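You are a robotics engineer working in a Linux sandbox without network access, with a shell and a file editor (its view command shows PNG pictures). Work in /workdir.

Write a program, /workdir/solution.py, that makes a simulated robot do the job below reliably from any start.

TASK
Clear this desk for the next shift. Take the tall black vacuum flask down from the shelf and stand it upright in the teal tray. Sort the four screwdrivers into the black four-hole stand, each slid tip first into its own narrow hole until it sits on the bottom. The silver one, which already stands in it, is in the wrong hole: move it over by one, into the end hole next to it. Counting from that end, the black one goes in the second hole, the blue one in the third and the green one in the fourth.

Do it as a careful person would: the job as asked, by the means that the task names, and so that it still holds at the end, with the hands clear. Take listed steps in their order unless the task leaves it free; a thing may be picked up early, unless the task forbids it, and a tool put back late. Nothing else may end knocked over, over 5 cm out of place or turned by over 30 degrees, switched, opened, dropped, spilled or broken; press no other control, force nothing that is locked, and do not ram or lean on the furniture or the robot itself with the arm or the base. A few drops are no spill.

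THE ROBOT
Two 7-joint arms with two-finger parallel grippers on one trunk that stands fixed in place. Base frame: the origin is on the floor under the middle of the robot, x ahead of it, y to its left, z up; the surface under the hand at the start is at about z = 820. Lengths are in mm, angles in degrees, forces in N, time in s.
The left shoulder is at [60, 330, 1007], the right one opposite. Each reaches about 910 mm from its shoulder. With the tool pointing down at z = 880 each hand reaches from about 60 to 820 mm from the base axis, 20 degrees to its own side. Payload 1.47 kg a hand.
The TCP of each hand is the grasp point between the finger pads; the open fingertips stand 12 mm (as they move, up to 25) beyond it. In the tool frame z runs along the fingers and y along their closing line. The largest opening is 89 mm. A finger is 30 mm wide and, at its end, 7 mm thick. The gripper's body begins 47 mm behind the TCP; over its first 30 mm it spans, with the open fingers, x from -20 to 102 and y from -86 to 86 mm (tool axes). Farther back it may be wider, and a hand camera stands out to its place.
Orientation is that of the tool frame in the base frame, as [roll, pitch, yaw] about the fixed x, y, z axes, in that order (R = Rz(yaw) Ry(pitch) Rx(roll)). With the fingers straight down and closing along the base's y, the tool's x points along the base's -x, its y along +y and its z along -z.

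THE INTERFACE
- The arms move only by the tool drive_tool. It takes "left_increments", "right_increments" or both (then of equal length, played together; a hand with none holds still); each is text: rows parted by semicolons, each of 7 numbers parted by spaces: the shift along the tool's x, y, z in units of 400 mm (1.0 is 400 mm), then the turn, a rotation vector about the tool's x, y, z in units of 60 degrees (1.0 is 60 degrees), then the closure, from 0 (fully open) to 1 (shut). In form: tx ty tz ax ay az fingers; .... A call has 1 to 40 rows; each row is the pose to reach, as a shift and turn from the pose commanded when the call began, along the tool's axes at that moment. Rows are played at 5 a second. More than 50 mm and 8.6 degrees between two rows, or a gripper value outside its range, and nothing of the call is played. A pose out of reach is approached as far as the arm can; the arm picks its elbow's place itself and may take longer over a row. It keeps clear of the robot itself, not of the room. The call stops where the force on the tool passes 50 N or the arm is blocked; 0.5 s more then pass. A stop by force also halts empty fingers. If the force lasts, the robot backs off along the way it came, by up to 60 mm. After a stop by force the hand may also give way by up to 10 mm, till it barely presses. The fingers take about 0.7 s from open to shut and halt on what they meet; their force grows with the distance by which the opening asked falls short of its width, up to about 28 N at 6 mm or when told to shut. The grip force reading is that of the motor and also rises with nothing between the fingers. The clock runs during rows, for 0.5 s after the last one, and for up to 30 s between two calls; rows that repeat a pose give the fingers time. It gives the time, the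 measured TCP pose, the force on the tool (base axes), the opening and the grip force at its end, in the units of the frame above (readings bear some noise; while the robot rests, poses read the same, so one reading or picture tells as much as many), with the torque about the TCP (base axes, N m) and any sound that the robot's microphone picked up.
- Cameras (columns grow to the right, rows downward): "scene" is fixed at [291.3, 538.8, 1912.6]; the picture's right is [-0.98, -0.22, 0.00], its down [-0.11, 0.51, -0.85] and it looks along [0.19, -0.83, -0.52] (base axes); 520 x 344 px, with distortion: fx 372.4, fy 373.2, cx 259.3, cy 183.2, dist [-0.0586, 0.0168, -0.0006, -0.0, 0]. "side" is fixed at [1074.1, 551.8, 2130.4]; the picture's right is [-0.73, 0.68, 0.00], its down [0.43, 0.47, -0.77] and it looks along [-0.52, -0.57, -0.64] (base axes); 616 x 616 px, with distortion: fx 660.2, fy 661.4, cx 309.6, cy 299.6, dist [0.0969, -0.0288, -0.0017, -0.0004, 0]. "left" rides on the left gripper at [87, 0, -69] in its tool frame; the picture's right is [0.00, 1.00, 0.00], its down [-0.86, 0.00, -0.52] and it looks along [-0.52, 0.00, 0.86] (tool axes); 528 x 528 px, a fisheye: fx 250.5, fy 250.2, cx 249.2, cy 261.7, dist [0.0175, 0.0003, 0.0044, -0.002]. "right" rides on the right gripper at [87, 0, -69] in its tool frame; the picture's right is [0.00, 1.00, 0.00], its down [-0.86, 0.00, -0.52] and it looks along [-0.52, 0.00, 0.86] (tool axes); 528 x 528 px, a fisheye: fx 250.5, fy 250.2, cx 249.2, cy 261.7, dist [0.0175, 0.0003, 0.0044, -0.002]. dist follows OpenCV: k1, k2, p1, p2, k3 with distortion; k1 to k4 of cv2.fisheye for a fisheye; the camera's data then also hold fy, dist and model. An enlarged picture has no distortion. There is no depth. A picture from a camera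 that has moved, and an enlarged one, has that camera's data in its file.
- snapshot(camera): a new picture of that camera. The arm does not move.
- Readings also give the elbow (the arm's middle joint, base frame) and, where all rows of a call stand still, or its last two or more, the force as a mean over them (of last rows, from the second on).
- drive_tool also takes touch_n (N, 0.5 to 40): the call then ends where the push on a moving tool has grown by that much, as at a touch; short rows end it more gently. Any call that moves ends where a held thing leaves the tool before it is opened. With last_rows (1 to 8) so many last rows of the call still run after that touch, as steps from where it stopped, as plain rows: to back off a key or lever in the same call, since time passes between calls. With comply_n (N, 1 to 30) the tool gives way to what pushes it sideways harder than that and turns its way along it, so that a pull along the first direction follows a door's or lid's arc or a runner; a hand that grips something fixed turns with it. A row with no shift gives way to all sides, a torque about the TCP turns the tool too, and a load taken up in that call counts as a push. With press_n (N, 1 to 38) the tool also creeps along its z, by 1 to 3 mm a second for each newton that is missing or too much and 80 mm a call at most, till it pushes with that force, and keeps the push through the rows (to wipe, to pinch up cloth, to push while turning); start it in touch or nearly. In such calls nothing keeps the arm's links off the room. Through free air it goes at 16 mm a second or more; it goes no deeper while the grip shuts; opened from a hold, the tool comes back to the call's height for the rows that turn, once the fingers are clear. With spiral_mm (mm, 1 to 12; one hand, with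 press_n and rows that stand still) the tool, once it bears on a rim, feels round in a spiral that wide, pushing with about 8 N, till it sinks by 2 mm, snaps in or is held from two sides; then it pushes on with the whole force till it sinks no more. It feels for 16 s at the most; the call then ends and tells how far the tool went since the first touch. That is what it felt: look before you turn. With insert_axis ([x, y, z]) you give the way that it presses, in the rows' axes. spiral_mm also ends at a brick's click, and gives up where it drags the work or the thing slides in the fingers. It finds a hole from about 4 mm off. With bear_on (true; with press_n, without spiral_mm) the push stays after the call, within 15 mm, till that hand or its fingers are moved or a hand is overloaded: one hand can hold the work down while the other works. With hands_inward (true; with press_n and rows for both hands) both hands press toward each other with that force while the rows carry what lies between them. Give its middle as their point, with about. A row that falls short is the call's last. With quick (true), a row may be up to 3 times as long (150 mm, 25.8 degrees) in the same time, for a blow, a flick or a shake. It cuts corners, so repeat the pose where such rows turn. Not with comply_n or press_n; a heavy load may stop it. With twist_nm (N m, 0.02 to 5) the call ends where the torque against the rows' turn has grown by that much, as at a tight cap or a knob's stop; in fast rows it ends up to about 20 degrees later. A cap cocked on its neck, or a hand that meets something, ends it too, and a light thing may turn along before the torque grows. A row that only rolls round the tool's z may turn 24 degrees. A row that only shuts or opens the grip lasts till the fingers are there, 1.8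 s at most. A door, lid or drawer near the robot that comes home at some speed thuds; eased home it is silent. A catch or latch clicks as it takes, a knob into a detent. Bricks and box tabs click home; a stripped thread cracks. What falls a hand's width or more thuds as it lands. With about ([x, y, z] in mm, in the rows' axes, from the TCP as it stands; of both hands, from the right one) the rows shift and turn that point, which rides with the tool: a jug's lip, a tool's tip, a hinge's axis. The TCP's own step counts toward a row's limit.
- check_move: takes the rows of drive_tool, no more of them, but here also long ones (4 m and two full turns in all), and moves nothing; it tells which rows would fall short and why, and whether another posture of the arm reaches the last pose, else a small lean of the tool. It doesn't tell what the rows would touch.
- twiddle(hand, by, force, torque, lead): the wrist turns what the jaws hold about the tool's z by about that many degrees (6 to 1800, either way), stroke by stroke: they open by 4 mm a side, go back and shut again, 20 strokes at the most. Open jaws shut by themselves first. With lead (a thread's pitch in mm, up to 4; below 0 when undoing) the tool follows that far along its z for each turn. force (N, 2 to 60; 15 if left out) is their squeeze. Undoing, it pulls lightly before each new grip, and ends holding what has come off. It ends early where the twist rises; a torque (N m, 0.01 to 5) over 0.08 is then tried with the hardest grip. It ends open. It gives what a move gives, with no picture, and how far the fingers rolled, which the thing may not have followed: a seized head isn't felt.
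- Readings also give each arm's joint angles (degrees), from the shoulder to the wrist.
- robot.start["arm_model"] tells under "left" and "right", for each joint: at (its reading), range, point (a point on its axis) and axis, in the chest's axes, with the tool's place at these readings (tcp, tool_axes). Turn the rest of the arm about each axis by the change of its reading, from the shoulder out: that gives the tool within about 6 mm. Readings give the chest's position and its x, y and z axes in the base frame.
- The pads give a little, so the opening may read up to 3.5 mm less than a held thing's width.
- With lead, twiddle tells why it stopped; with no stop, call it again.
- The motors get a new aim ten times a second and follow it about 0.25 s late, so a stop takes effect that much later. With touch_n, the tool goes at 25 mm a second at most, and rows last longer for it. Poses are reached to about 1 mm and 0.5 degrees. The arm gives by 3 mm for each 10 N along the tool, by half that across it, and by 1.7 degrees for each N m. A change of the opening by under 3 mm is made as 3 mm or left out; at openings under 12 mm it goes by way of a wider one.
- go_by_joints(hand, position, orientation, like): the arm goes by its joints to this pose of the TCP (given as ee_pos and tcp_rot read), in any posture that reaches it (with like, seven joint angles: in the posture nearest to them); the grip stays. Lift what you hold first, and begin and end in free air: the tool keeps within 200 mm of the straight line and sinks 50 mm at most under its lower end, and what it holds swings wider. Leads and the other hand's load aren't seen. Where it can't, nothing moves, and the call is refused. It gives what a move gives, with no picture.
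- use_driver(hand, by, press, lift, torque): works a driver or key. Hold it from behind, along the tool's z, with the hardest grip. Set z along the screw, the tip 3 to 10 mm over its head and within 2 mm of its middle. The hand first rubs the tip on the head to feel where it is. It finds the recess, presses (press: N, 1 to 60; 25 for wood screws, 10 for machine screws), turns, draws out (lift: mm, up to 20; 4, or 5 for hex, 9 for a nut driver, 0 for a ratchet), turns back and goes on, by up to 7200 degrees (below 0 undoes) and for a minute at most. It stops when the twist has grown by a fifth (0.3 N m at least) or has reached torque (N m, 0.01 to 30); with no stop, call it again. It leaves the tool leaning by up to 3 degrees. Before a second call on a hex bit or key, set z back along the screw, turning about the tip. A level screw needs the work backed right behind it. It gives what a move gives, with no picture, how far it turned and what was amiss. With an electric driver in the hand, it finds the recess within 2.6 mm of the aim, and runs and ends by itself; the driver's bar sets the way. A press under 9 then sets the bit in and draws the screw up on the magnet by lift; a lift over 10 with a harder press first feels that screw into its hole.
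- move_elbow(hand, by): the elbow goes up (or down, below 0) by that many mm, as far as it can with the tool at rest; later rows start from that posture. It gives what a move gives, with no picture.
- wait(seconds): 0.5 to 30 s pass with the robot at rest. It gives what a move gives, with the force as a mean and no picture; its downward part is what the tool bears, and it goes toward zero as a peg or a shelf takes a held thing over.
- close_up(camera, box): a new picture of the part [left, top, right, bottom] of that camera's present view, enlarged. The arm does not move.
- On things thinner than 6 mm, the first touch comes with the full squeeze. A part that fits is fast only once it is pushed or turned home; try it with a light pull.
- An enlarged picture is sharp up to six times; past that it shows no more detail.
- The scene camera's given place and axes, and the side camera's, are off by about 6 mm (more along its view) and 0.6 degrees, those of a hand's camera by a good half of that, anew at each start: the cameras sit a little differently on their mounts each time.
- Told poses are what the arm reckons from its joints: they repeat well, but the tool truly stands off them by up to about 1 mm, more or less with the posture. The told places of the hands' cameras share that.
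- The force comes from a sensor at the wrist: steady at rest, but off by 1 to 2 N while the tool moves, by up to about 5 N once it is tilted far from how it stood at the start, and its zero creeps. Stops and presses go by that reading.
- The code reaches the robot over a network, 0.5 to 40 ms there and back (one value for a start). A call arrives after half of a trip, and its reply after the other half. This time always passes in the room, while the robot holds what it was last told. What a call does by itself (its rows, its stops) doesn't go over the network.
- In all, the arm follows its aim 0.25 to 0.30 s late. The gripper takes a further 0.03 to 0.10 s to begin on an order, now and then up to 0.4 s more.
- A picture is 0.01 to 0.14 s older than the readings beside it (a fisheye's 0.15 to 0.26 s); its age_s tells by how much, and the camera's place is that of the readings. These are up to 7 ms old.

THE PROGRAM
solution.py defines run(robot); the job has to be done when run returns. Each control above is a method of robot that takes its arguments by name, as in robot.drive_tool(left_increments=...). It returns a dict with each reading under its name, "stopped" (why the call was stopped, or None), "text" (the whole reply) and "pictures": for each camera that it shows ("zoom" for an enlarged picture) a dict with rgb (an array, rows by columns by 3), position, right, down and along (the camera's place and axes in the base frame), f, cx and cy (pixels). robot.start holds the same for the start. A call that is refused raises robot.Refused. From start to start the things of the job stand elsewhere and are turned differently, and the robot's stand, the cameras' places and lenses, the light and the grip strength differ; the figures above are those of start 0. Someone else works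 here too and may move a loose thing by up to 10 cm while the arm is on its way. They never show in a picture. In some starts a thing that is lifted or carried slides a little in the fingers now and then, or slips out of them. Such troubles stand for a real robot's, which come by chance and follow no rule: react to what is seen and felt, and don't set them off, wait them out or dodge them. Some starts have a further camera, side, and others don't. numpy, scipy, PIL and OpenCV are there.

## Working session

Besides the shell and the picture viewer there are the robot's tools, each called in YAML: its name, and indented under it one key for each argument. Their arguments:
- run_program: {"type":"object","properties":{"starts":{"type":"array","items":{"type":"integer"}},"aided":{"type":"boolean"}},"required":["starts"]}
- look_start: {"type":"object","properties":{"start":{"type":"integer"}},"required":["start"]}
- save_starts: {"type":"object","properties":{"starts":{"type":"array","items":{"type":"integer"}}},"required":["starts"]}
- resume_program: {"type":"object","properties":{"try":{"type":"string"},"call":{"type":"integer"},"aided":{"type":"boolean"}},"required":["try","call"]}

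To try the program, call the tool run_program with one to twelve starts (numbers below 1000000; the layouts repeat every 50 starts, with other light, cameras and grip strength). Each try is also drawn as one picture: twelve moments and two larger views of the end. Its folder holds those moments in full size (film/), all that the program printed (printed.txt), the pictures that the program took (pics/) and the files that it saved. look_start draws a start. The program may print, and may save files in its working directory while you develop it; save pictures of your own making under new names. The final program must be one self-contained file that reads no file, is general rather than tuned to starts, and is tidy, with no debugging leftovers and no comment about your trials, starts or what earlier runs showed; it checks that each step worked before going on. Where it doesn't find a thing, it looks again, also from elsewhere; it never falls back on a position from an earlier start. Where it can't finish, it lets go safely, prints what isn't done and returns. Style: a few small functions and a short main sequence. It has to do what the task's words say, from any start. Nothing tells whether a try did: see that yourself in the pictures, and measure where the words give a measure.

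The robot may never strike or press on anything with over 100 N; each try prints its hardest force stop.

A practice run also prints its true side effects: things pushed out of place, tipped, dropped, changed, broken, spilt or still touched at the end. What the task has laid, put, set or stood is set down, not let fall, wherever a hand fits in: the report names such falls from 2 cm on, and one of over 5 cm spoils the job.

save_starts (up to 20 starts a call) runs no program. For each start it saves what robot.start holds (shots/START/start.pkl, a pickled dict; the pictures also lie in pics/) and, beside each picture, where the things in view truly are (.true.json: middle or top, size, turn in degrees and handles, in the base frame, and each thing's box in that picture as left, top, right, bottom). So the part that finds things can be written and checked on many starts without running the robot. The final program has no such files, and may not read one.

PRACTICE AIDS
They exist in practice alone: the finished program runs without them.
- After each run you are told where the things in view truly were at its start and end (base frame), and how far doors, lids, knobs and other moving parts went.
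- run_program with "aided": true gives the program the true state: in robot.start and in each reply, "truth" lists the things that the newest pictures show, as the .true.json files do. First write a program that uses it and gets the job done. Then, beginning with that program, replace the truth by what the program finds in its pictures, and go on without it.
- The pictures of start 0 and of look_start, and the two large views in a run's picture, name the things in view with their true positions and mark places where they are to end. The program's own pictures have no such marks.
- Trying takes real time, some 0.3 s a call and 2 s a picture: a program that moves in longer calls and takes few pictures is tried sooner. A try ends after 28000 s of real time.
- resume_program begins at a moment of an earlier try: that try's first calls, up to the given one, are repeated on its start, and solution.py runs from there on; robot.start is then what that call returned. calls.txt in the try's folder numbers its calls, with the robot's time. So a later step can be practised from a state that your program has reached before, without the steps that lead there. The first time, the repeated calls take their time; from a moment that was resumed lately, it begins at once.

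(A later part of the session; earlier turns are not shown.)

run_program:
  starts: [30,31,32,33,34,35,36,37,38,39]

```text
start 30: the program ran to its end; ended at 301 s after 197 calls; force stops 0; side effects: none; picture: runs/029_start30/film.png
truly, at the start (base frame, mm): vacuum flask middle [530.0, -668.0, 1416.0], turned 49.0 degrees; job tray middle [771.0, -346.0, 836.0], turned -135.0 degrees; screwdriver middle [622.0, -471.0, 890.0], turned -135.0 degrees; desk stand hole one top [640.0, -449.0, 828.0], turned -135.0 degrees; screwdriver middle [473.0, -515.0, 826.0], turned -135.0 degrees; desk stand hole two top [619.0, -470.0, 828.0], turned -135.0 degrees; screwdriver middle [437.0, -550.0, 826.0], turned -135.0 degrees; desk stand hole three top [598.0, -491.0, 828.0], turned -135.0 degrees; screwdriver middle [402.0, -586.0, 826.0], turned -135.0 degrees; desk stand hole four top [576.0, -513.0, 828.0], turned -135.0 degrees; solder reel middle [226.0, -1117.0, 1353.0], turned -135.0 degrees; ceramic fuse middle [64.0, -771.0, 824.0], turned -115.0 degrees; solder reel middle [226.0, -1117.0, 1379.0], turned -95.0 degrees; lithium cell middle [230.0, -930.0, 852.0], turned -135.0 degrees; contact plate middle [106.0, -884.0, 832.0], turned -135.0 degrees
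truly, at the end (base frame, mm): vacuum flask middle [784.0, -323.0, 934.0], turned 66.0 degrees; job tray middle [771.0, -347.0, 836.0], turned -135.0 degrees; screwdriver middle [641.0, -447.0, 890.0], turned -139.0 degrees; desk stand hole one top [640.0, -449.0, 828.0], turned -135.0 degrees; screwdriver middle [622.0, -470.0, 890.0], turned 130.0 degrees; desk stand hole two top [619.0, -470.0, 828.0], turned -135.0 degrees; screwdriver middle [595.0, -492.0, 890.0], turned 131.0 degrees; desk stand hole three top [598.0, -491.0, 828.0], turned -135.0 degrees; screwdriver middle [576.0, -515.0, 890.0], turned 70.0 degrees; desk stand hole four top [576.0, -512.0, 828.0], turned -135.0 degrees; screwdriver stand middle [608.0, -481.0, 857.0], turned -135.0 degrees; hot air wand cord middle [743.0, -375.0, 1198.0]; shelf power supply power switch middle [659.0, -410.0, 1335.0], turned to 12.0 degrees (shut -12.0, open 12.0); shelf power supply output button middle [611.0, -459.0, 1378.0], slid to -0.0 (shut 0.0, open 3.0); shelf power supply voltage dial middle [645.0, -415.0, 1374.0], turned to 120.0 degrees (shut 0.0, open 240.0)
truly, parts that move: shelf power supply output button slides from 0 (shut) to 3 (open) mm: -0 at the start, -0 to -0 on the way, -0 at the end; shelf power supply power switch turns from -12 (shut) to 12 (open) degrees: 12 at the start, 12 to 12 on the way, 12 at the end; shelf power supply voltage dial turns from 0 (shut) to 240 (open) degrees: 120 at the start, 120 to 120 on the way, 120 at the end; wide rework station iron heat dial turns from 0 (shut) to 240 (open) degrees: 0 at the start, 0 to 0 on the way, 0 at the end; light bar wall switch turns from -12 (shut) to 12 (open) degrees: 12 at the start, 12 to 12 on the way, 12 at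 the end; stereo microscope focus knob turns from 0 (shut) to 240 (open) degrees: 0 at the start, 0 to 0 on the way, 0 at the end; stereo microscope ring light switch turns from -12 (shut) to 12 (open) degrees: -12 at the start, -12 to -12 on the way, -12 at the end; wide rework station iron switch turns from -12 (shut) to 12 (open) degrees: -12 at the start, -12 to -12 on the way, -12 at the end
Done: the flask stands in the tray and the screwdrivers are sorted.

start 31: the program ran to its end; ended at 383 s after 265 calls; force stops 0; side effects: none; picture: runs/029_start31/film.png
truly, at the start (base frame, mm): vacuum flask middle [401.0, -609.0, 1416.0], turned 8.0 degrees; job tray middle [629.0, -276.0, 836.0], turned -135.0 degrees; screwdriver middle [480.0, -400.0, 890.0], turned -135.0 degrees; desk stand hole one top [499.0, -378.0, 828.0], turned -135.0 degrees; screwdriver middle [331.0, -444.0, 826.0], turned -135.0 degrees; desk stand hole two top [477.0, -400.0, 828.0], turned -135.0 degrees; screwdriver middle [296.0, -480.0, 826.0], turned -135.0 degrees; desk stand hole three top [456.0, -421.0, 828.0], turned -135.0 degrees; screwdriver middle [260.0, -515.0, 826.0], turned -135.0 degrees; desk stand hole four top [435.0, -442.0, 828.0], turned -135.0 degrees; light bar wall switch middle [257.0, -809.0, 1067.0], turned to 12.0 degrees (shut -12.0, open 12.0); shelf power supply output button middle [470.0, -388.0, 1378.0], slid to -0.0 (shut 0.0, open 3.0)
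truly, at the end (base frame, mm): vacuum flask middle [636.0, -246.0, 934.0], turned 65.0 degrees; job tray middle [629.0, -276.0, 836.0], turned -135.0 degrees; screwdriver middle [501.0, -379.0, 890.0], turned -140.0 degrees; desk stand hole one top [498.0, -379.0, 828.0], turned -135.0 degrees; screwdriver middle [477.0, -397.0, 890.0], turned 130.0 degrees; desk stand hole two top [477.0, -400.0, 828.0], turned -135.0 degrees; screwdriver middle [455.0, -423.0, 890.0], turned 129.0 degrees; desk stand hole three top [456.0, -421.0, 828.0], turned -135.0 degrees; screwdriver middle [434.0, -445.0, 890.0], turned 70.0 degrees; desk stand hole four top [435.0, -442.0, 828.0], turned -135.0 degrees; screwdriver stand middle [466.0, -410.0, 857.0], turned -135.0 degrees; hot air wand cord middle [601.0, -304.0, 1198.0]; shelf power supply power switch middle [517.0, -339.0, 1335.0], turned to 12.0 degrees (shut -12.0, open 12.0); shelf power supply output button middle [470.0, -388.0, 1378.0], slid to -0.0 (shut 0.0, open 3.0); shelf power supply voltage dial middle [504.0, -344.0, 1374.0], turned to 120.0 degrees (shut 0.0, open 240.0)
truly, parts that move: light bar wall switch turns from -12 (shut) to 12 (open) degrees: 12 at the start, 12 to 12 on the way, 12 at the end; shelf power supply output button slides from 0 (shut) to 3 (open) mm: -0 at the start, -0 to -0 on the way, -0 at the end; shelf power supply power switch turns from -12 (shut) to 12 (open) degrees: 12 at the start, 12 to 12 on the way, 12 at the end; shelf power supply voltage dial turns from 0 (shut) to 240 (open) degrees: 120 at the start, 120 to 120 on the way, 120 at the end; wide rework station iron heat dial turns from 0 (shut) to 240 (open) degrees: 0 at the start, 0 to 0 on the way, 0 at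 the end; stereo microscope focus knob turns from 0 (shut) to 240 (open) degrees: 0 at the start, 0 to 0 on the way, 0 at the end; stereo microscope ring light switch turns from -12 (shut) to 12 (open) degrees: -12 at the start, -12 to -12 on the way, -12 at the end; wide rework station iron switch turns from -12 (shut) to 12 (open) degrees: -12 at the start, -12 to -12 on the way, -12 at the end
Done: the flask stands in the tray and the screwdrivers are sorted.

start 32: the program ran to its end; ended at 312 s after 207 calls; force stops 0; side effects: none; picture: runs/029_start32/film.png
truly, at the start (base frame, mm): vacuum flask middle [553.0, -659.0, 1416.0], turned -114.0 degrees; job tray middle [771.0, -346.0, 836.0], turned -135.0 degrees; screwdriver middle [622.0, -471.0, 890.0], turned -135.0 degrees; desk stand hole one top [640.0, -449.0, 828.0], turned -135.0 degrees; screwdriver middle [473.0, -515.0, 826.0], turned -135.0 degrees; desk stand hole two top [619.0, -470.0, 828.0], turned -135.0 degrees; screwdriver middle [437.0, -550.0, 826.0], turned -135.0 degrees; desk stand hole three top [598.0, -491.0, 828.0], turned -135.0 degrees; screwdriver middle [402.0, -586.0, 826.0], turned -135.0 degrees; desk stand hole four top [576.0, -513.0, 828.0], turned -135.0 degrees; solder reel middle [226.0, -1117.0, 1353.0], turned -135.0 degrees; ceramic fuse middle [64.0, -771.0, 824.0], turned -115.0 degrees; solder reel middle [226.0, -1117.0, 1379.0], turned -95.0 degrees; lithium cell middle [230.0, -930.0, 852.0], turned -135.0 degrees; contact plate middle [106.0, -884.0, 832.0], turned -135.0 degrees
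truly, at the end (base frame, mm): vacuum flask middle [765.0, -364.0, 934.0], turned -117.0 degrees; job tray middle [771.0, -346.0, 836.0], turned -135.0 degrees; screwdriver middle [643.0, -449.0, 890.0], turned -138.0 degrees; desk stand hole one top [641.0, -448.0, 828.0], turned -135.0 degrees; screwdriver middle [621.0, -470.0, 890.0], turned 129.0 degrees; desk stand hole two top [619.0, -470.0, 828.0], turned -135.0 degrees; screwdriver middle [601.0, -490.0, 890.0], turned 130.0 degrees; desk stand hole three top [598.0, -491.0, 828.0], turned -135.0 degrees; screwdriver middle [578.0, -512.0, 890.0], turned 70.0 degrees; desk stand hole four top [577.0, -512.0, 828.0], turned -135.0 degrees; screwdriver stand middle [609.0, -480.0, 857.0], turned -135.0 degrees; hot air wand cord middle [743.0, -375.0, 1198.0]; shelf power supply power switch middle [659.0, -410.0, 1335.0], turned to 12.0 degrees (shut -12.0, open 12.0); shelf power supply voltage dial middle [645.0, -415.0, 1374.0], turned to 120.0 degrees (shut 0.0, open 240.0)
truly, parts that move: shelf power supply voltage dial turns from 0 (shut) to 240 (open) degrees: 120 at the start, 120 to 120 on the way, 120 at the end; shelf power supply power switch turns from -12 (shut) to 12 (open) degrees: 12 at the start, 12 to 12 on the way, 12 at the end; wide rework station iron heat dial turns from 0 (shut) to 240 (open) degrees: 0 at the start, 0 to 0 on the way, 0 at the end; shelf power supply output button slides from 0 (shut) to 3 (open) mm: -0 at the start, -0 to -0 on the way, -0 at the end; stereo microscope focus knob turns from 0 (shut) to 240 (open) degrees: 0 at the start, 0 to 0 on the way, 0 at the end; stereo microscope ring light switch turns from -12 (shut) to 12 (open) degrees: -12 at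 the start, -12 to -12 on the way, -12 at the end; wide rework station iron switch turns from -12 (shut) to 12 (open) degrees: -12 at the start, -12 to -12 on the way, -12 at the end
Done: the flask stands in the tray and the screwdrivers are sorted.

start 33: the program ran to its end; ended at 323 s after 213 calls; force stops 0; side effects: none; picture: runs/029_start33/film.png
truly, at the start (base frame, mm): vacuum flask middle [335.0, -669.0, 1416.0], turned -114.0 degrees; job tray middle [629.0, -276.0, 836.0], turned -135.0 degrees; screwdriver middle [480.0, -400.0, 890.0], turned -135.0 degrees; desk stand hole one top [499.0, -378.0, 828.0], turned -135.0 degrees; screwdriver middle [331.0, -444.0, 826.0], turned -135.0 degrees; desk stand hole two top [477.0, -400.0, 828.0], turned -135.0 degrees; screwdriver middle [296.0, -480.0, 826.0], turned -135.0 degrees; desk stand hole three top [456.0, -421.0, 828.0], turned -135.0 degrees; screwdriver middle [260.0, -515.0, 826.0], turned -135.0 degrees; desk stand hole four top [435.0, -442.0, 828.0], turned -135.0 degrees; light bar wall switch middle [257.0, -809.0, 1067.0], turned to 12.0 degrees (shut -12.0, open 12.0)
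truly, at the end (base frame, mm): vacuum flask middle [624.0, -288.0, 934.0], turned -116.0 degrees; job tray middle [629.0, -276.0, 836.0], turned -135.0 degrees; screwdriver middle [496.0, -378.0, 890.0], turned -140.0 degrees; desk stand hole one top [499.0, -378.0, 828.0], turned -135.0 degrees; screwdriver middle [478.0, -397.0, 890.0], turned 130.0 degrees; desk stand hole two top [478.0, -399.0, 828.0], turned -135.0 degrees; screwdriver middle [456.0, -419.0, 890.0], turned 129.0 degrees; desk stand hole three top [456.0, -420.0, 828.0], turned -135.0 degrees; screwdriver middle [436.0, -440.0, 890.0], turned 69.0 degrees; desk stand hole four top [435.0, -442.0, 828.0], turned -135.0 degrees; screwdriver stand middle [467.0, -410.0, 857.0], turned -135.0 degrees; hot air wand cord middle [601.0, -304.0, 1198.0]; shelf power supply power switch middle [517.0, -339.0, 1335.0], turned to 12.0 degrees (shut -12.0, open 12.0); shelf power supply voltage dial middle [504.0, -344.0, 1374.0], turned to 120.0 degrees (shut 0.0, open 240.0)
truly, parts that move: light bar wall switch turns from -12 (shut) to 12 (open) degrees: 12 at the start, 12 to 12 on the way, 12 at the end; shelf power supply power switch turns from -12 (shut) to 12 (open) degrees: 12 at the start, 12 to 12 on the way, 12 at the end; shelf power supply voltage dial turns from 0 (shut) to 240 (open) degrees: 120 at the start, 120 to 120 on the way, 120 at the end; wide rework station iron heat dial turns from 0 (shut) to 240 (open) degrees: 0 at the start, 0 to 0 on the way, 0 at the end; shelf power supply output button slides from 0 (shut) to 3 (open) mm: -0 at the start, -0 to -0 on the way, -0 at the end; stereo microscope focus knob turns from 0 (shut) to 240 (open) degrees: 0 at the start, 0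 to 0 on the way, 0 at the end; stereo microscope ring light switch turns from -12 (shut) to 12 (open) degrees: -12 at the start, -12 to -12 on the way, -12 at the end; wide rework station iron switch turns from -12 (shut) to 12 (open) degrees: -12 at the start, -12 to -12 on the way, -12 at the end
Done: the flask stands in the tray and the screwdrivers are sorted.

start 34: the program ran to its end; ended at 357 s after 242 calls; force stops 0; side effects: none; picture: runs/029_start34/film.png
truly, at the start (base frame, mm): vacuum flask middle [503.0, -733.0, 1416.0], turned -99.0 degrees; job tray middle [771.0, -346.0, 836.0], turned -135.0 degrees; screwdriver middle [622.0, -471.0, 890.0], turned -135.0 degrees; desk stand hole one top [640.0, -449.0, 828.0], turned -135.0 degrees; screwdriver middle [473.0, -515.0, 826.0], turned -135.0 degrees; desk stand hole two top [619.0, -470.0, 828.0], turned -135.0 degrees; screwdriver middle [437.0, -550.0, 826.0], turned -135.0 degrees; desk stand hole three top [598.0, -491.0, 828.0], turned -135.0 degrees; screwdriver middle [402.0, -586.0, 826.0], turned -135.0 degrees; desk stand hole four top [576.0, -513.0, 828.0], turned -135.0 degrees; light bar wall switch middle [398.0, -879.0, 1067.0], turned to 12.0 degrees (shut -12.0, open 12.0); solder reel middle [226.0, -1117.0, 1353.0], turned -135.0 degrees; ceramic fuse middle [64.0, -771.0, 824.0], turned -115.0 degrees; solder reel middle [226.0, -1117.0, 1379.0], turned -95.0 degrees; lithium cell middle [230.0, -930.0, 852.0], turned -135.0 degrees; contact plate middle [106.0, -884.0, 832.0], turned -135.0 degrees
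truly, at the end (base frame, mm): vacuum flask middle [757.0, -360.0, 934.0], turned -112.0 degrees; job tray middle [771.0, -346.0, 836.0], turned -135.0 degrees; screwdriver middle [640.0, -447.0, 890.0], turned -138.0 degrees; desk stand hole one top [640.0, -449.0, 828.0], turned -135.0 degrees; screwdriver middle [616.0, -471.0, 890.0], turned 131.0 degrees; desk stand hole two top [619.0, -470.0, 828.0], turned -135.0 degrees; screwdriver middle [599.0, -489.0, 890.0], turned 130.0 degrees; desk stand hole three top [598.0, -491.0, 828.0], turned -135.0 degrees; screwdriver middle [578.0, -511.0, 890.0], turned 70.0 degrees; desk stand hole four top [576.0, -513.0, 828.0], turned -135.0 degrees; screwdriver stand middle [608.0, -481.0, 857.0], turned -135.0 degrees; hot air wand cord middle [743.0, -375.0, 1198.0]; shelf power supply power switch middle [659.0, -410.0, 1335.0], turned to 12.0 degrees (shut -12.0, open 12.0); shelf power supply output button middle [611.0, -459.0, 1378.0], slid to -0.0 (shut 0.0, open 3.0); shelf power supply voltage dial middle [645.0, -415.0, 1374.0], turned to 120.0 degrees (shut 0.0, open 240.0)
truly, parts that move: light bar wall switch turns from -12 (shut) to 12 (open) degrees: 12 at the start, 12 to 12 on the way, 12 at the end; shelf power supply output button slides from 0 (shut) to 3 (open) mm: -0 at the start, -0 to -0 on the way, -0 at the end; shelf power supply power switch turns from -12 (shut) to 12 (open) degrees: 12 at the start, 12 to 12 on the way, 12 at the end; shelf power supply voltage dial turns from 0 (shut) to 240 (open) degrees: 120 at the start, 120 to 120 on the way, 120 at the end; wide rework station iron heat dial turns from 0 (shut) to 240 (open) degrees: 0 at the start, 0 to 0 on the way, 0 at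 the end; stereo microscope focus knob turns from 0 (shut) to 240 (open) degrees: 0 at the start, 0 to 0 on the way, 0 at the end; stereo microscope ring light switch turns from -12 (shut) to 12 (open) degrees: -12 at the start, -12 to -12 on the way, -12 at the end; wide rework station iron switch turns from -12 (shut) to 12 (open) degrees: -12 at the start, -12 to -12 on the way, -12 at the end
Done: the flask stands in the tray and the screwdrivers are sorted.

start 35: the program ran to its end; ended at 582 s after 380 calls; force stops 0; side effects: none; picture: runs/029_start35/film.png
truly, at the start (base frame, mm): vacuum flask middle [801.0, -85.0, 1416.0], turned 91.0 degrees; job tray middle [740.0, 350.0, 836.0], turned -90.0 degrees; screwdriver middle [722.0, 157.0, 890.0], turned -90.0 degrees; desk stand hole one top [720.0, 185.0, 828.0], turned -90.0 degrees; screwdriver middle [648.0, 20.0, 826.0], turned -90.0 degrees; desk stand hole two top [720.0, 155.0, 828.0], turned -90.0 degrees; screwdriver middle [648.0, -30.0, 826.0], turned -90.0 degrees; desk stand hole three top [720.0, 125.0, 828.0], turned -90.0 degrees; screwdriver middle [648.0, -80.0, 826.0], turned -90.0 degrees; desk stand hole four top [720.0, 95.0, 828.0], turned -90.0 degrees; shelf power supply power switch middle [706.0, 226.0, 1335.0], turned to 12.0 degrees (shut -12.0, open 12.0); hot air wand cord middle [740.0, 310.0, 1198.0]; shelf power supply voltage dial middle [700.0, 213.0, 1374.0], turned to 120.0 degrees (shut 0.0, open 240.0); shelf power supply output button middle [707.0, 158.0, 1378.0], slid to -0.0 (shut 0.0, open 3.0)
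truly, at the end (base frame, mm): vacuum flask middle [735.0, 380.0, 934.0], turned 113.0 degrees; job tray middle [740.0, 350.0, 836.0], turned -90.0 degrees; screwdriver middle [722.0, 186.0, 890.0], turned -94.0 degrees; desk stand hole one top [720.0, 184.0, 828.0], turned -90.0 degrees; screwdriver middle [722.0, 152.0, 890.0], turned 175.0 degrees; desk stand hole two top [720.0, 154.0, 828.0], turned -90.0 degrees; screwdriver middle [720.0, 126.0, 890.0], turned 175.0 degrees; desk stand hole three top [720.0, 124.0, 828.0], turned -90.0 degrees; screwdriver middle [718.0, 96.0, 890.0], turned 116.0 degrees; desk stand hole four top [720.0, 94.0, 828.0], turned -90.0 degrees; screwdriver stand middle [720.0, 139.0, 857.0], turned -90.0 degrees; hot air wand cord middle [740.0, 310.0, 1198.0]; shelf power supply power switch middle [706.0, 226.0, 1335.0], turned to 12.0 degrees (shut -12.0, open 12.0); shelf power supply voltage dial middle [700.0, 213.0, 1374.0], turned to 120.0 degrees (shut 0.0, open 240.0); shelf power supply output button middle [707.0, 158.0, 1378.0], slid to -0.0 (shut 0.0, open 3.0)
truly, parts that move: shelf power supply power switch turns from -12 (shut) to 12 (open) degrees: 12 at the start, 12 to 12 on the way, 12 at the end; shelf power supply voltage dial turns from 0 (shut) to 240 (open) degrees: 120 at the start, 120 to 120 on the way, 120 at the end; shelf power supply output button slides from 0 (shut) to 3 (open) mm: -0 at the start, -0 to -0 on the way, -0 at the end; light bar wall switch turns from -12 (shut) to 12 (open) degrees: 12 at the start, 12 to 12 on the way, 12 at the end; wide rework station iron heat dial turns from 0 (shut) to 240 (open) degrees: 0 at the start, 0 to 0 on the way, 0 at the end; stereo microscope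 focus knob turns from 0 (shut) to 240 (open) degrees: 0 at the start, 0 to 0 on the way, 0 at the end; stereo microscope ring light switch turns from -12 (shut) to 12 (open) degrees: -12 at the start, -12 to -12 on the way, -12 at the end; wide rework station iron switch turns from -12 (shut) to 12 (open) degrees: -12 at the start, -12 to -12 on the way, -12 at the end
Trouble: the right arm found no clear route.
Done: the flask stands in the tray and the screwdrivers are sorted.

start 36: the program ran to its end; ended at 326 s after 200 calls; force stops 0; side effects: none; picture: runs/029_start36/film.png
truly, at the start (base frame, mm): vacuum flask middle [437.0, -788.0, 1416.0], turned -129.0 degrees; job tray middle [771.0, -346.0, 836.0], turned -135.0 degrees; screwdriver middle [622.0, -471.0, 890.0], turned -135.0 degrees; desk stand hole one top [640.0, -449.0, 828.0], turned -135.0 degrees; screwdriver middle [473.0, -515.0, 826.0], turned -135.0 degrees; desk stand hole two top [619.0, -470.0, 828.0], turned -135.0 degrees; screwdriver middle [437.0, -550.0, 826.0], turned -135.0 degrees; desk stand hole three top [598.0, -491.0, 828.0], turned -135.0 degrees; screwdriver middle [402.0, -586.0, 826.0], turned -135.0 degrees; desk stand hole four top [576.0, -513.0, 828.0], turned -135.0 degrees; solder reel middle [226.0, -1117.0, 1353.0], turned -135.0 degrees; ceramic fuse middle [64.0, -771.0, 824.0], turned -115.0 degrees; solder reel middle [226.0, -1117.0, 1379.0], turned -95.0 degrees; lithium cell middle [230.0, -930.0, 852.0], turned -135.0 degrees; contact plate middle [106.0, -884.0, 832.0], turned -135.0 degrees
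truly, at the end (base frame, mm): vacuum flask middle [761.0, -355.0, 934.0], turned -114.0 degrees; job tray middle [771.0, -346.0, 836.0], turned -135.0 degrees; screwdriver middle [636.0, -454.0, 889.0], turned -135.0 degrees; desk stand hole one top [635.0, -452.0, 828.0], turned -134.0 degrees; screwdriver middle [615.0, -476.0, 890.0], turned 165.0 degrees; desk stand hole two top [614.0, -474.0, 828.0], turned -134.0 degrees; screwdriver middle [593.0, -492.0, 890.0], turned 162.0 degrees; desk stand hole three top [593.0, -495.0, 828.0], turned -134.0 degrees; screwdriver middle [574.0, -518.0, 890.0], turned 70.0 degrees; desk stand hole four top [573.0, -517.0, 828.0], turned -134.0 degrees; screwdriver stand middle [604.0, -484.0, 857.0], turned -134.0 degrees; hot air wand cord middle [742.0, -375.0, 1198.0]; shelf power supply power switch middle [659.0, -410.0, 1335.0], turned to 12.0 degrees (shut -12.0, open 12.0); shelf power supply output button middle [611.0, -459.0, 1378.0], slid to -0.0 (shut 0.0, open 3.0); shelf power supply voltage dial middle [645.0, -415.0, 1374.0], turned to 120.0 degrees (shut 0.0, open 240.0)
truly, parts that move: shelf power supply output button slides from 0 (shut) to 3 (open) mm: -0 at the start, -0 to -0 on the way, -0 at the end; shelf power supply power switch turns from -12 (shut) to 12 (open) degrees: 12 at the start, 12 to 12 on the way, 12 at the end; shelf power supply voltage dial turns from 0 (shut) to 240 (open) degrees: 120 at the start, 120 to 120 on the way, 120 at the end; wide rework station iron heat dial turns from 0 (shut) to 240 (open) degrees: 0 at the start, 0 to 0 on the way, 0 at the end; stereo microscope focus knob turns from 0 (shut) to 240 (open) degrees: 0 at the start, 0 to 0 on the way, 0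 at the end; stereo microscope ring light switch turns from -12 (shut) to 12 (open) degrees: -12 at the start, -12 to -12 on the way, -12 at the end; wide rework station iron switch turns from -12 (shut) to 12 (open) degrees: -12 at the start, -12 to -12 on the way, -12 at the end
Done: the flask stands in the tray and the screwdrivers are sorted.

start 37: the program ran to its end; ended at 344 s after 237 calls; force stops 0; side effects: none; picture: runs/029_start37/film.png
truly, at the start (base frame, mm): vacuum flask middle [584.0, -632.0, 1416.0], turned 34.0 degrees; job tray middle [771.0, -346.0, 836.0], turned -135.0 degrees; screwdriver middle [622.0, -471.0, 890.0], turned -135.0 degrees; desk stand hole one top [640.0, -449.0, 828.0], turned -135.0 degrees; screwdriver middle [473.0, -515.0, 826.0], turned -135.0 degrees; desk stand hole two top [619.0, -470.0, 828.0], turned -135.0 degrees; screwdriver middle [437.0, -550.0, 826.0], turned -135.0 degrees; desk stand hole three top [598.0, -491.0, 828.0], turned -135.0 degrees; screwdriver middle [402.0, -586.0, 826.0], turned -135.0 degrees; desk stand hole four top [576.0, -513.0, 828.0], turned -135.0 degrees; solder reel middle [226.0, -1117.0, 1353.0], turned -135.0 degrees; ceramic fuse middle [64.0, -771.0, 824.0], turned -115.0 degrees; solder reel middle [226.0, -1117.0, 1379.0], turned -95.0 degrees; lithium cell middle [230.0, -930.0, 852.0], turned -135.0 degrees; contact plate middle [106.0, -884.0, 832.0], turned -135.0 degrees
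truly, at the end (base frame, mm): vacuum flask middle [781.0, -318.0, 934.0], turned 65.0 degrees; job tray middle [771.0, -347.0, 836.0], turned -135.0 degrees; screwdriver middle [640.0, -446.0, 890.0], turned -137.0 degrees; desk stand hole one top [640.0, -449.0, 828.0], turned -135.0 degrees; screwdriver middle [622.0, -470.0, 890.0], turned 130.0 degrees; desk stand hole two top [619.0, -470.0, 828.0], turned -135.0 degrees; screwdriver middle [600.0, -491.0, 890.0], turned 130.0 degrees; desk stand hole three top [598.0, -491.0, 828.0], turned -135.0 degrees; screwdriver middle [574.0, -513.0, 890.0], turned 71.0 degrees; desk stand hole four top [576.0, -513.0, 828.0], turned -135.0 degrees; screwdriver stand middle [608.0, -481.0, 857.0], turned -135.0 degrees; hot air wand cord middle [743.0, -375.0, 1198.0]; shelf power supply power switch middle [659.0, -410.0, 1335.0], turned to 12.0 degrees (shut -12.0, open 12.0); shelf power supply voltage dial middle [645.0, -415.0, 1374.0], turned to 120.0 degrees (shut 0.0, open 240.0)
truly, parts that move: shelf power supply power switch turns from -12 (shut) to 12 (open) degrees: 12 at the start, 12 to 12 on the way, 12 at the end; shelf power supply voltage dial turns from 0 (shut) to 240 (open) degrees: 120 at the start, 120 to 120 on the way, 120 at the end; wide rework station iron heat dial turns from 0 (shut) to 240 (open) degrees: 0 at the start, 0 to 0 on the way, 0 at the end; shelf power supply output button slides from 0 (shut) to 3 (open) mm: -0 at the start, -0 to -0 on the way, -0 at the end; light bar wall switch turns from -12 (shut) to 12 (open) degrees: 12 at the start, 12 to 12 on the way, 12 at the end; stereo microscope focus knob turns from 0 (shut) to 240 (open) degrees: 0 at the start, 0 to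 0 on the way, 0 at the end; stereo microscope ring light switch turns from -12 (shut) to 12 (open) degrees: -12 at the start, -12 to -12 on the way, -12 at the end; wide rework station iron switch turns from -12 (shut) to 12 (open) degrees: -12 at the start, -12 to -12 on the way, -12 at the end
Done: the flask stands in the tray and the screwdrivers are sorted.

start 38: the program ran to its end; ended at 463 s after 318 calls; force stops 0; side effects: none; picture: runs/029_start38/film.png
truly, at the start (base frame, mm): vacuum flask middle [805.0, -211.0, 1416.0], turned -100.0 degrees; job tray middle [740.0, 350.0, 836.0], turned -90.0 degrees; screwdriver middle [722.0, 157.0, 890.0], turned -90.0 degrees; desk stand hole one top [720.0, 185.0, 828.0], turned -90.0 degrees; screwdriver middle [648.0, 20.0, 826.0], turned -90.0 degrees; desk stand hole two top [720.0, 155.0, 828.0], turned -90.0 degrees; screwdriver middle [648.0, -30.0, 826.0], turned -90.0 degrees; desk stand hole three top [720.0, 125.0, 828.0], turned -90.0 degrees; screwdriver middle [648.0, -80.0, 826.0], turned -90.0 degrees; desk stand hole four top [720.0, 95.0, 828.0], turned -90.0 degrees; shelf power supply power switch middle [706.0, 226.0, 1335.0], turned to 12.0 degrees (shut -12.0, open 12.0); hot air wand cord middle [740.0, 310.0, 1198.0]; shelf power supply voltage dial middle [700.0, 213.0, 1374.0], turned to 120.0 degrees (shut 0.0, open 240.0); shelf power supply output button middle [707.0, 158.0, 1378.0], slid to -0.0 (shut 0.0, open 3.0)
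truly, at the end (base frame, mm): vacuum flask middle [747.0, 333.0, 934.0], turned -69.0 degrees; job tray middle [740.0, 350.0, 836.0], turned -90.0 degrees; screwdriver middle [722.0, 184.0, 890.0], turned -104.0 degrees; desk stand hole one top [720.0, 184.0, 828.0], turned -90.0 degrees; screwdriver middle [722.0, 152.0, 890.0], turned 175.0 degrees; desk stand hole two top [720.0, 154.0, 828.0], turned -90.0 degrees; screwdriver middle [722.0, 127.0, 890.0], turned 175.0 degrees; desk stand hole three top [720.0, 124.0, 828.0], turned -90.0 degrees; screwdriver middle [720.0, 96.0, 890.0], turned 115.0 degrees; desk stand hole four top [720.0, 94.0, 828.0], turned -90.0 degrees; screwdriver stand middle [720.0, 139.0, 857.0], turned -90.0 degrees; hot air wand cord middle [740.0, 310.0, 1198.0]; shelf power supply power switch middle [706.0, 226.0, 1335.0], turned to 12.0 degrees (shut -12.0, open 12.0); shelf power supply voltage dial middle [700.0, 213.0, 1374.0], turned to 120.0 degrees (shut 0.0, open 240.0); shelf power supply output button middle [707.0, 158.0, 1378.0], slid to -0.0 (shut 0.0, open 3.0)
truly, parts that move: shelf power supply power switch turns from -12 (shut) to 12 (open) degrees: 12 at the start, 12 to 12 on the way, 12 at the end; shelf power supply voltage dial turns from 0 (shut) to 240 (open) degrees: 120 at the start, 120 to 120 on the way, 120 at the end; shelf power supply output button slides from 0 (shut) to 3 (open) mm: -0 at the start, -0 to -0 on the way, -0 at the end; light bar wall switch turns from -12 (shut) to 12 (open) degrees: 12 at the start, 12 to 12 on the way, 12 at the end; wide rework station iron heat dial turns from 0 (shut) to 240 (open) degrees: 0 at the start, 0 to 0 on the way, 0 at the end; wide rework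 station iron switch turns from -12 (shut) to 12 (open) degrees: -12 at the start, -12 to -12 on the way, -12 at the end; stereo microscope focus knob turns from 0 (shut) to 240 (open) degrees: 0 at the start, 0 to 0 on the way, 0 at the end; stereo microscope ring light switch turns from -12 (shut) to 12 (open) degrees: -12 at the start, -12 to -12 on the way, -12 at the end
Done: the flask stands in the tray and the screwdrivers are sorted.

start 39: the program ran to its end; ended at 560 s after 377 calls; force stops 0; side effects: none; picture: runs/029_start39/film.png
truly, at the start (base frame, mm): vacuum flask middle [826.0, -203.0, 1416.0], turned -60.0 degrees; job tray middle [740.0, 350.0, 836.0], turned -90.0 degrees; screwdriver middle [722.0, 157.0, 890.0], turned -90.0 degrees; desk stand hole one top [720.0, 185.0, 828.0], turned -90.0 degrees; screwdriver middle [648.0, 20.0, 826.0], turned -90.0 degrees; desk stand hole two top [720.0, 155.0, 828.0], turned -90.0 degrees; screwdriver middle [648.0, -30.0, 826.0], turned -90.0 degrees; desk stand hole three top [720.0, 125.0, 828.0], turned -90.0 degrees; screwdriver middle [648.0, -80.0, 826.0], turned -90.0 degrees; desk stand hole four top [720.0, 95.0, 828.0], turned -90.0 degrees; shelf power supply power switch middle [706.0, 226.0, 1335.0], turned to 12.0 degrees (shut -12.0, open 12.0); hot air wand cord middle [740.0, 310.0, 1198.0]; shelf power supply voltage dial middle [700.0, 213.0, 1374.0], turned to 120.0 degrees (shut 0.0, open 240.0); shelf power supply output button middle [707.0, 158.0, 1378.0], slid to -0.0 (shut 0.0, open 3.0)
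truly, at the end (base frame, mm): vacuum flask middle [753.0, 331.0, 934.0], turned -71.0 degrees; job tray middle [740.0, 350.0, 836.0], turned -90.0 degrees; screwdriver middle [722.0, 183.0, 890.0], turned -93.0 degrees; desk stand hole one top [719.0, 185.0, 828.0], turned -90.0 degrees; screwdriver middle [718.0, 153.0, 890.0], turned 175.0 degrees; desk stand hole two top [719.0, 155.0, 828.0], turned -90.0 degrees; screwdriver middle [718.0, 126.0, 890.0], turned 175.0 degrees; desk stand hole three top [719.0, 125.0, 828.0], turned -90.0 degrees; screwdriver middle [717.0, 97.0, 890.0], turned 115.0 degrees; desk stand hole four top [719.0, 95.0, 828.0], turned -90.0 degrees; screwdriver stand middle [719.0, 140.0, 857.0], turned -90.0 degrees; hot air wand cord middle [740.0, 310.0, 1198.0]; shelf power supply power switch middle [706.0, 226.0, 1335.0], turned to 12.0 degrees (shut -12.0, open 12.0); shelf power supply voltage dial middle [700.0, 213.0, 1374.0], turned to 120.0 degrees (shut 0.0, open 240.0); shelf power supply output button middle [707.0, 158.0, 1378.0], slid to -0.0 (shut 0.0, open 3.0)
truly, parts that move: shelf power supply power switch turns from -12 (shut) to 12 (open) degrees: 12 at the start, 12 to 12 on the way, 12 at the end; shelf power supply voltage dial turns from 0 (shut) to 240 (open) degrees: 120 at the start, 120 to 120 on the way, 120 at the end; shelf power supply output button slides from 0 (shut) to 3 (open) mm: -0 at the start, -0 to -0 on the way, -0 at the end; light bar wall switch turns from -12 (shut) to 12 (open) degrees: 12 at the start, 12 to 12 on the way, 12 at the end; wide rework station iron heat dial turns from 0 (shut) to 240 (open) degrees: 0 at the start, 0 to 0 on the way, 0 at the end; wide rework station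 iron switch turns from -12 (shut) to 12 (open) degrees: -12 at the start, -12 to -12 on the way, -12 at the end; stereo microscope focus knob turns from 0 (shut) to 240 (open) degrees: 0 at the start, 0 to 0 on the way, 0 at the end; stereo microscope ring light switch turns from -12 (shut) to 12 (open) degrees: -12 at the start, -12 to -12 on the way, -12 at the end
Done: the flask stands in the tray and the screwdrivers are sorted.
```

```bash
cd /workdir && cat > ends.py <<'E'
import glob,sys,cv2,numpy as np
ims=[]
for d in sorted(glob.glob(f'runs/{sys.argv[1]}_*')):
    p=sorted(glob.glob(d+'/pics/*right.png'))[-1];im=cv2.imread(p)
    im=(255*(im/255.)**.7).astype(np.uint8)[20:270,60:340];im=cv2.resize(im,None,fx=1.4,fy=1.4,interpolation=cv2.INTER_CUBIC)
    cv2.putText(im,d.split('start')[1],(5,25),0,.8,(0,255,255),2);ims.append(im)
while len(ims)%4: ims.append(0*ims[0])
cv2.imwrite('v/m.png',np.vstack([np.hstack(ims[i:i+4]) for i in range(0,len(ims),4)]))
E
python ends.py 029; ls runs/029_start36; head -3 runs/029_start36/calls.txt | cut -c1-250; grep -n -E "spiral" runs/029_start36/calls.txt | cut -c1-200; grep -n -i "refus" runs/029_start35/calls.txt | cut -c1-300
```

```text
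calls.txt
film
film.png
pics
printed.txt
solution.py
1 4.5 s go_by_joints
2 5.5 s go_by_joints
3 6.6 s go_by_joints
```

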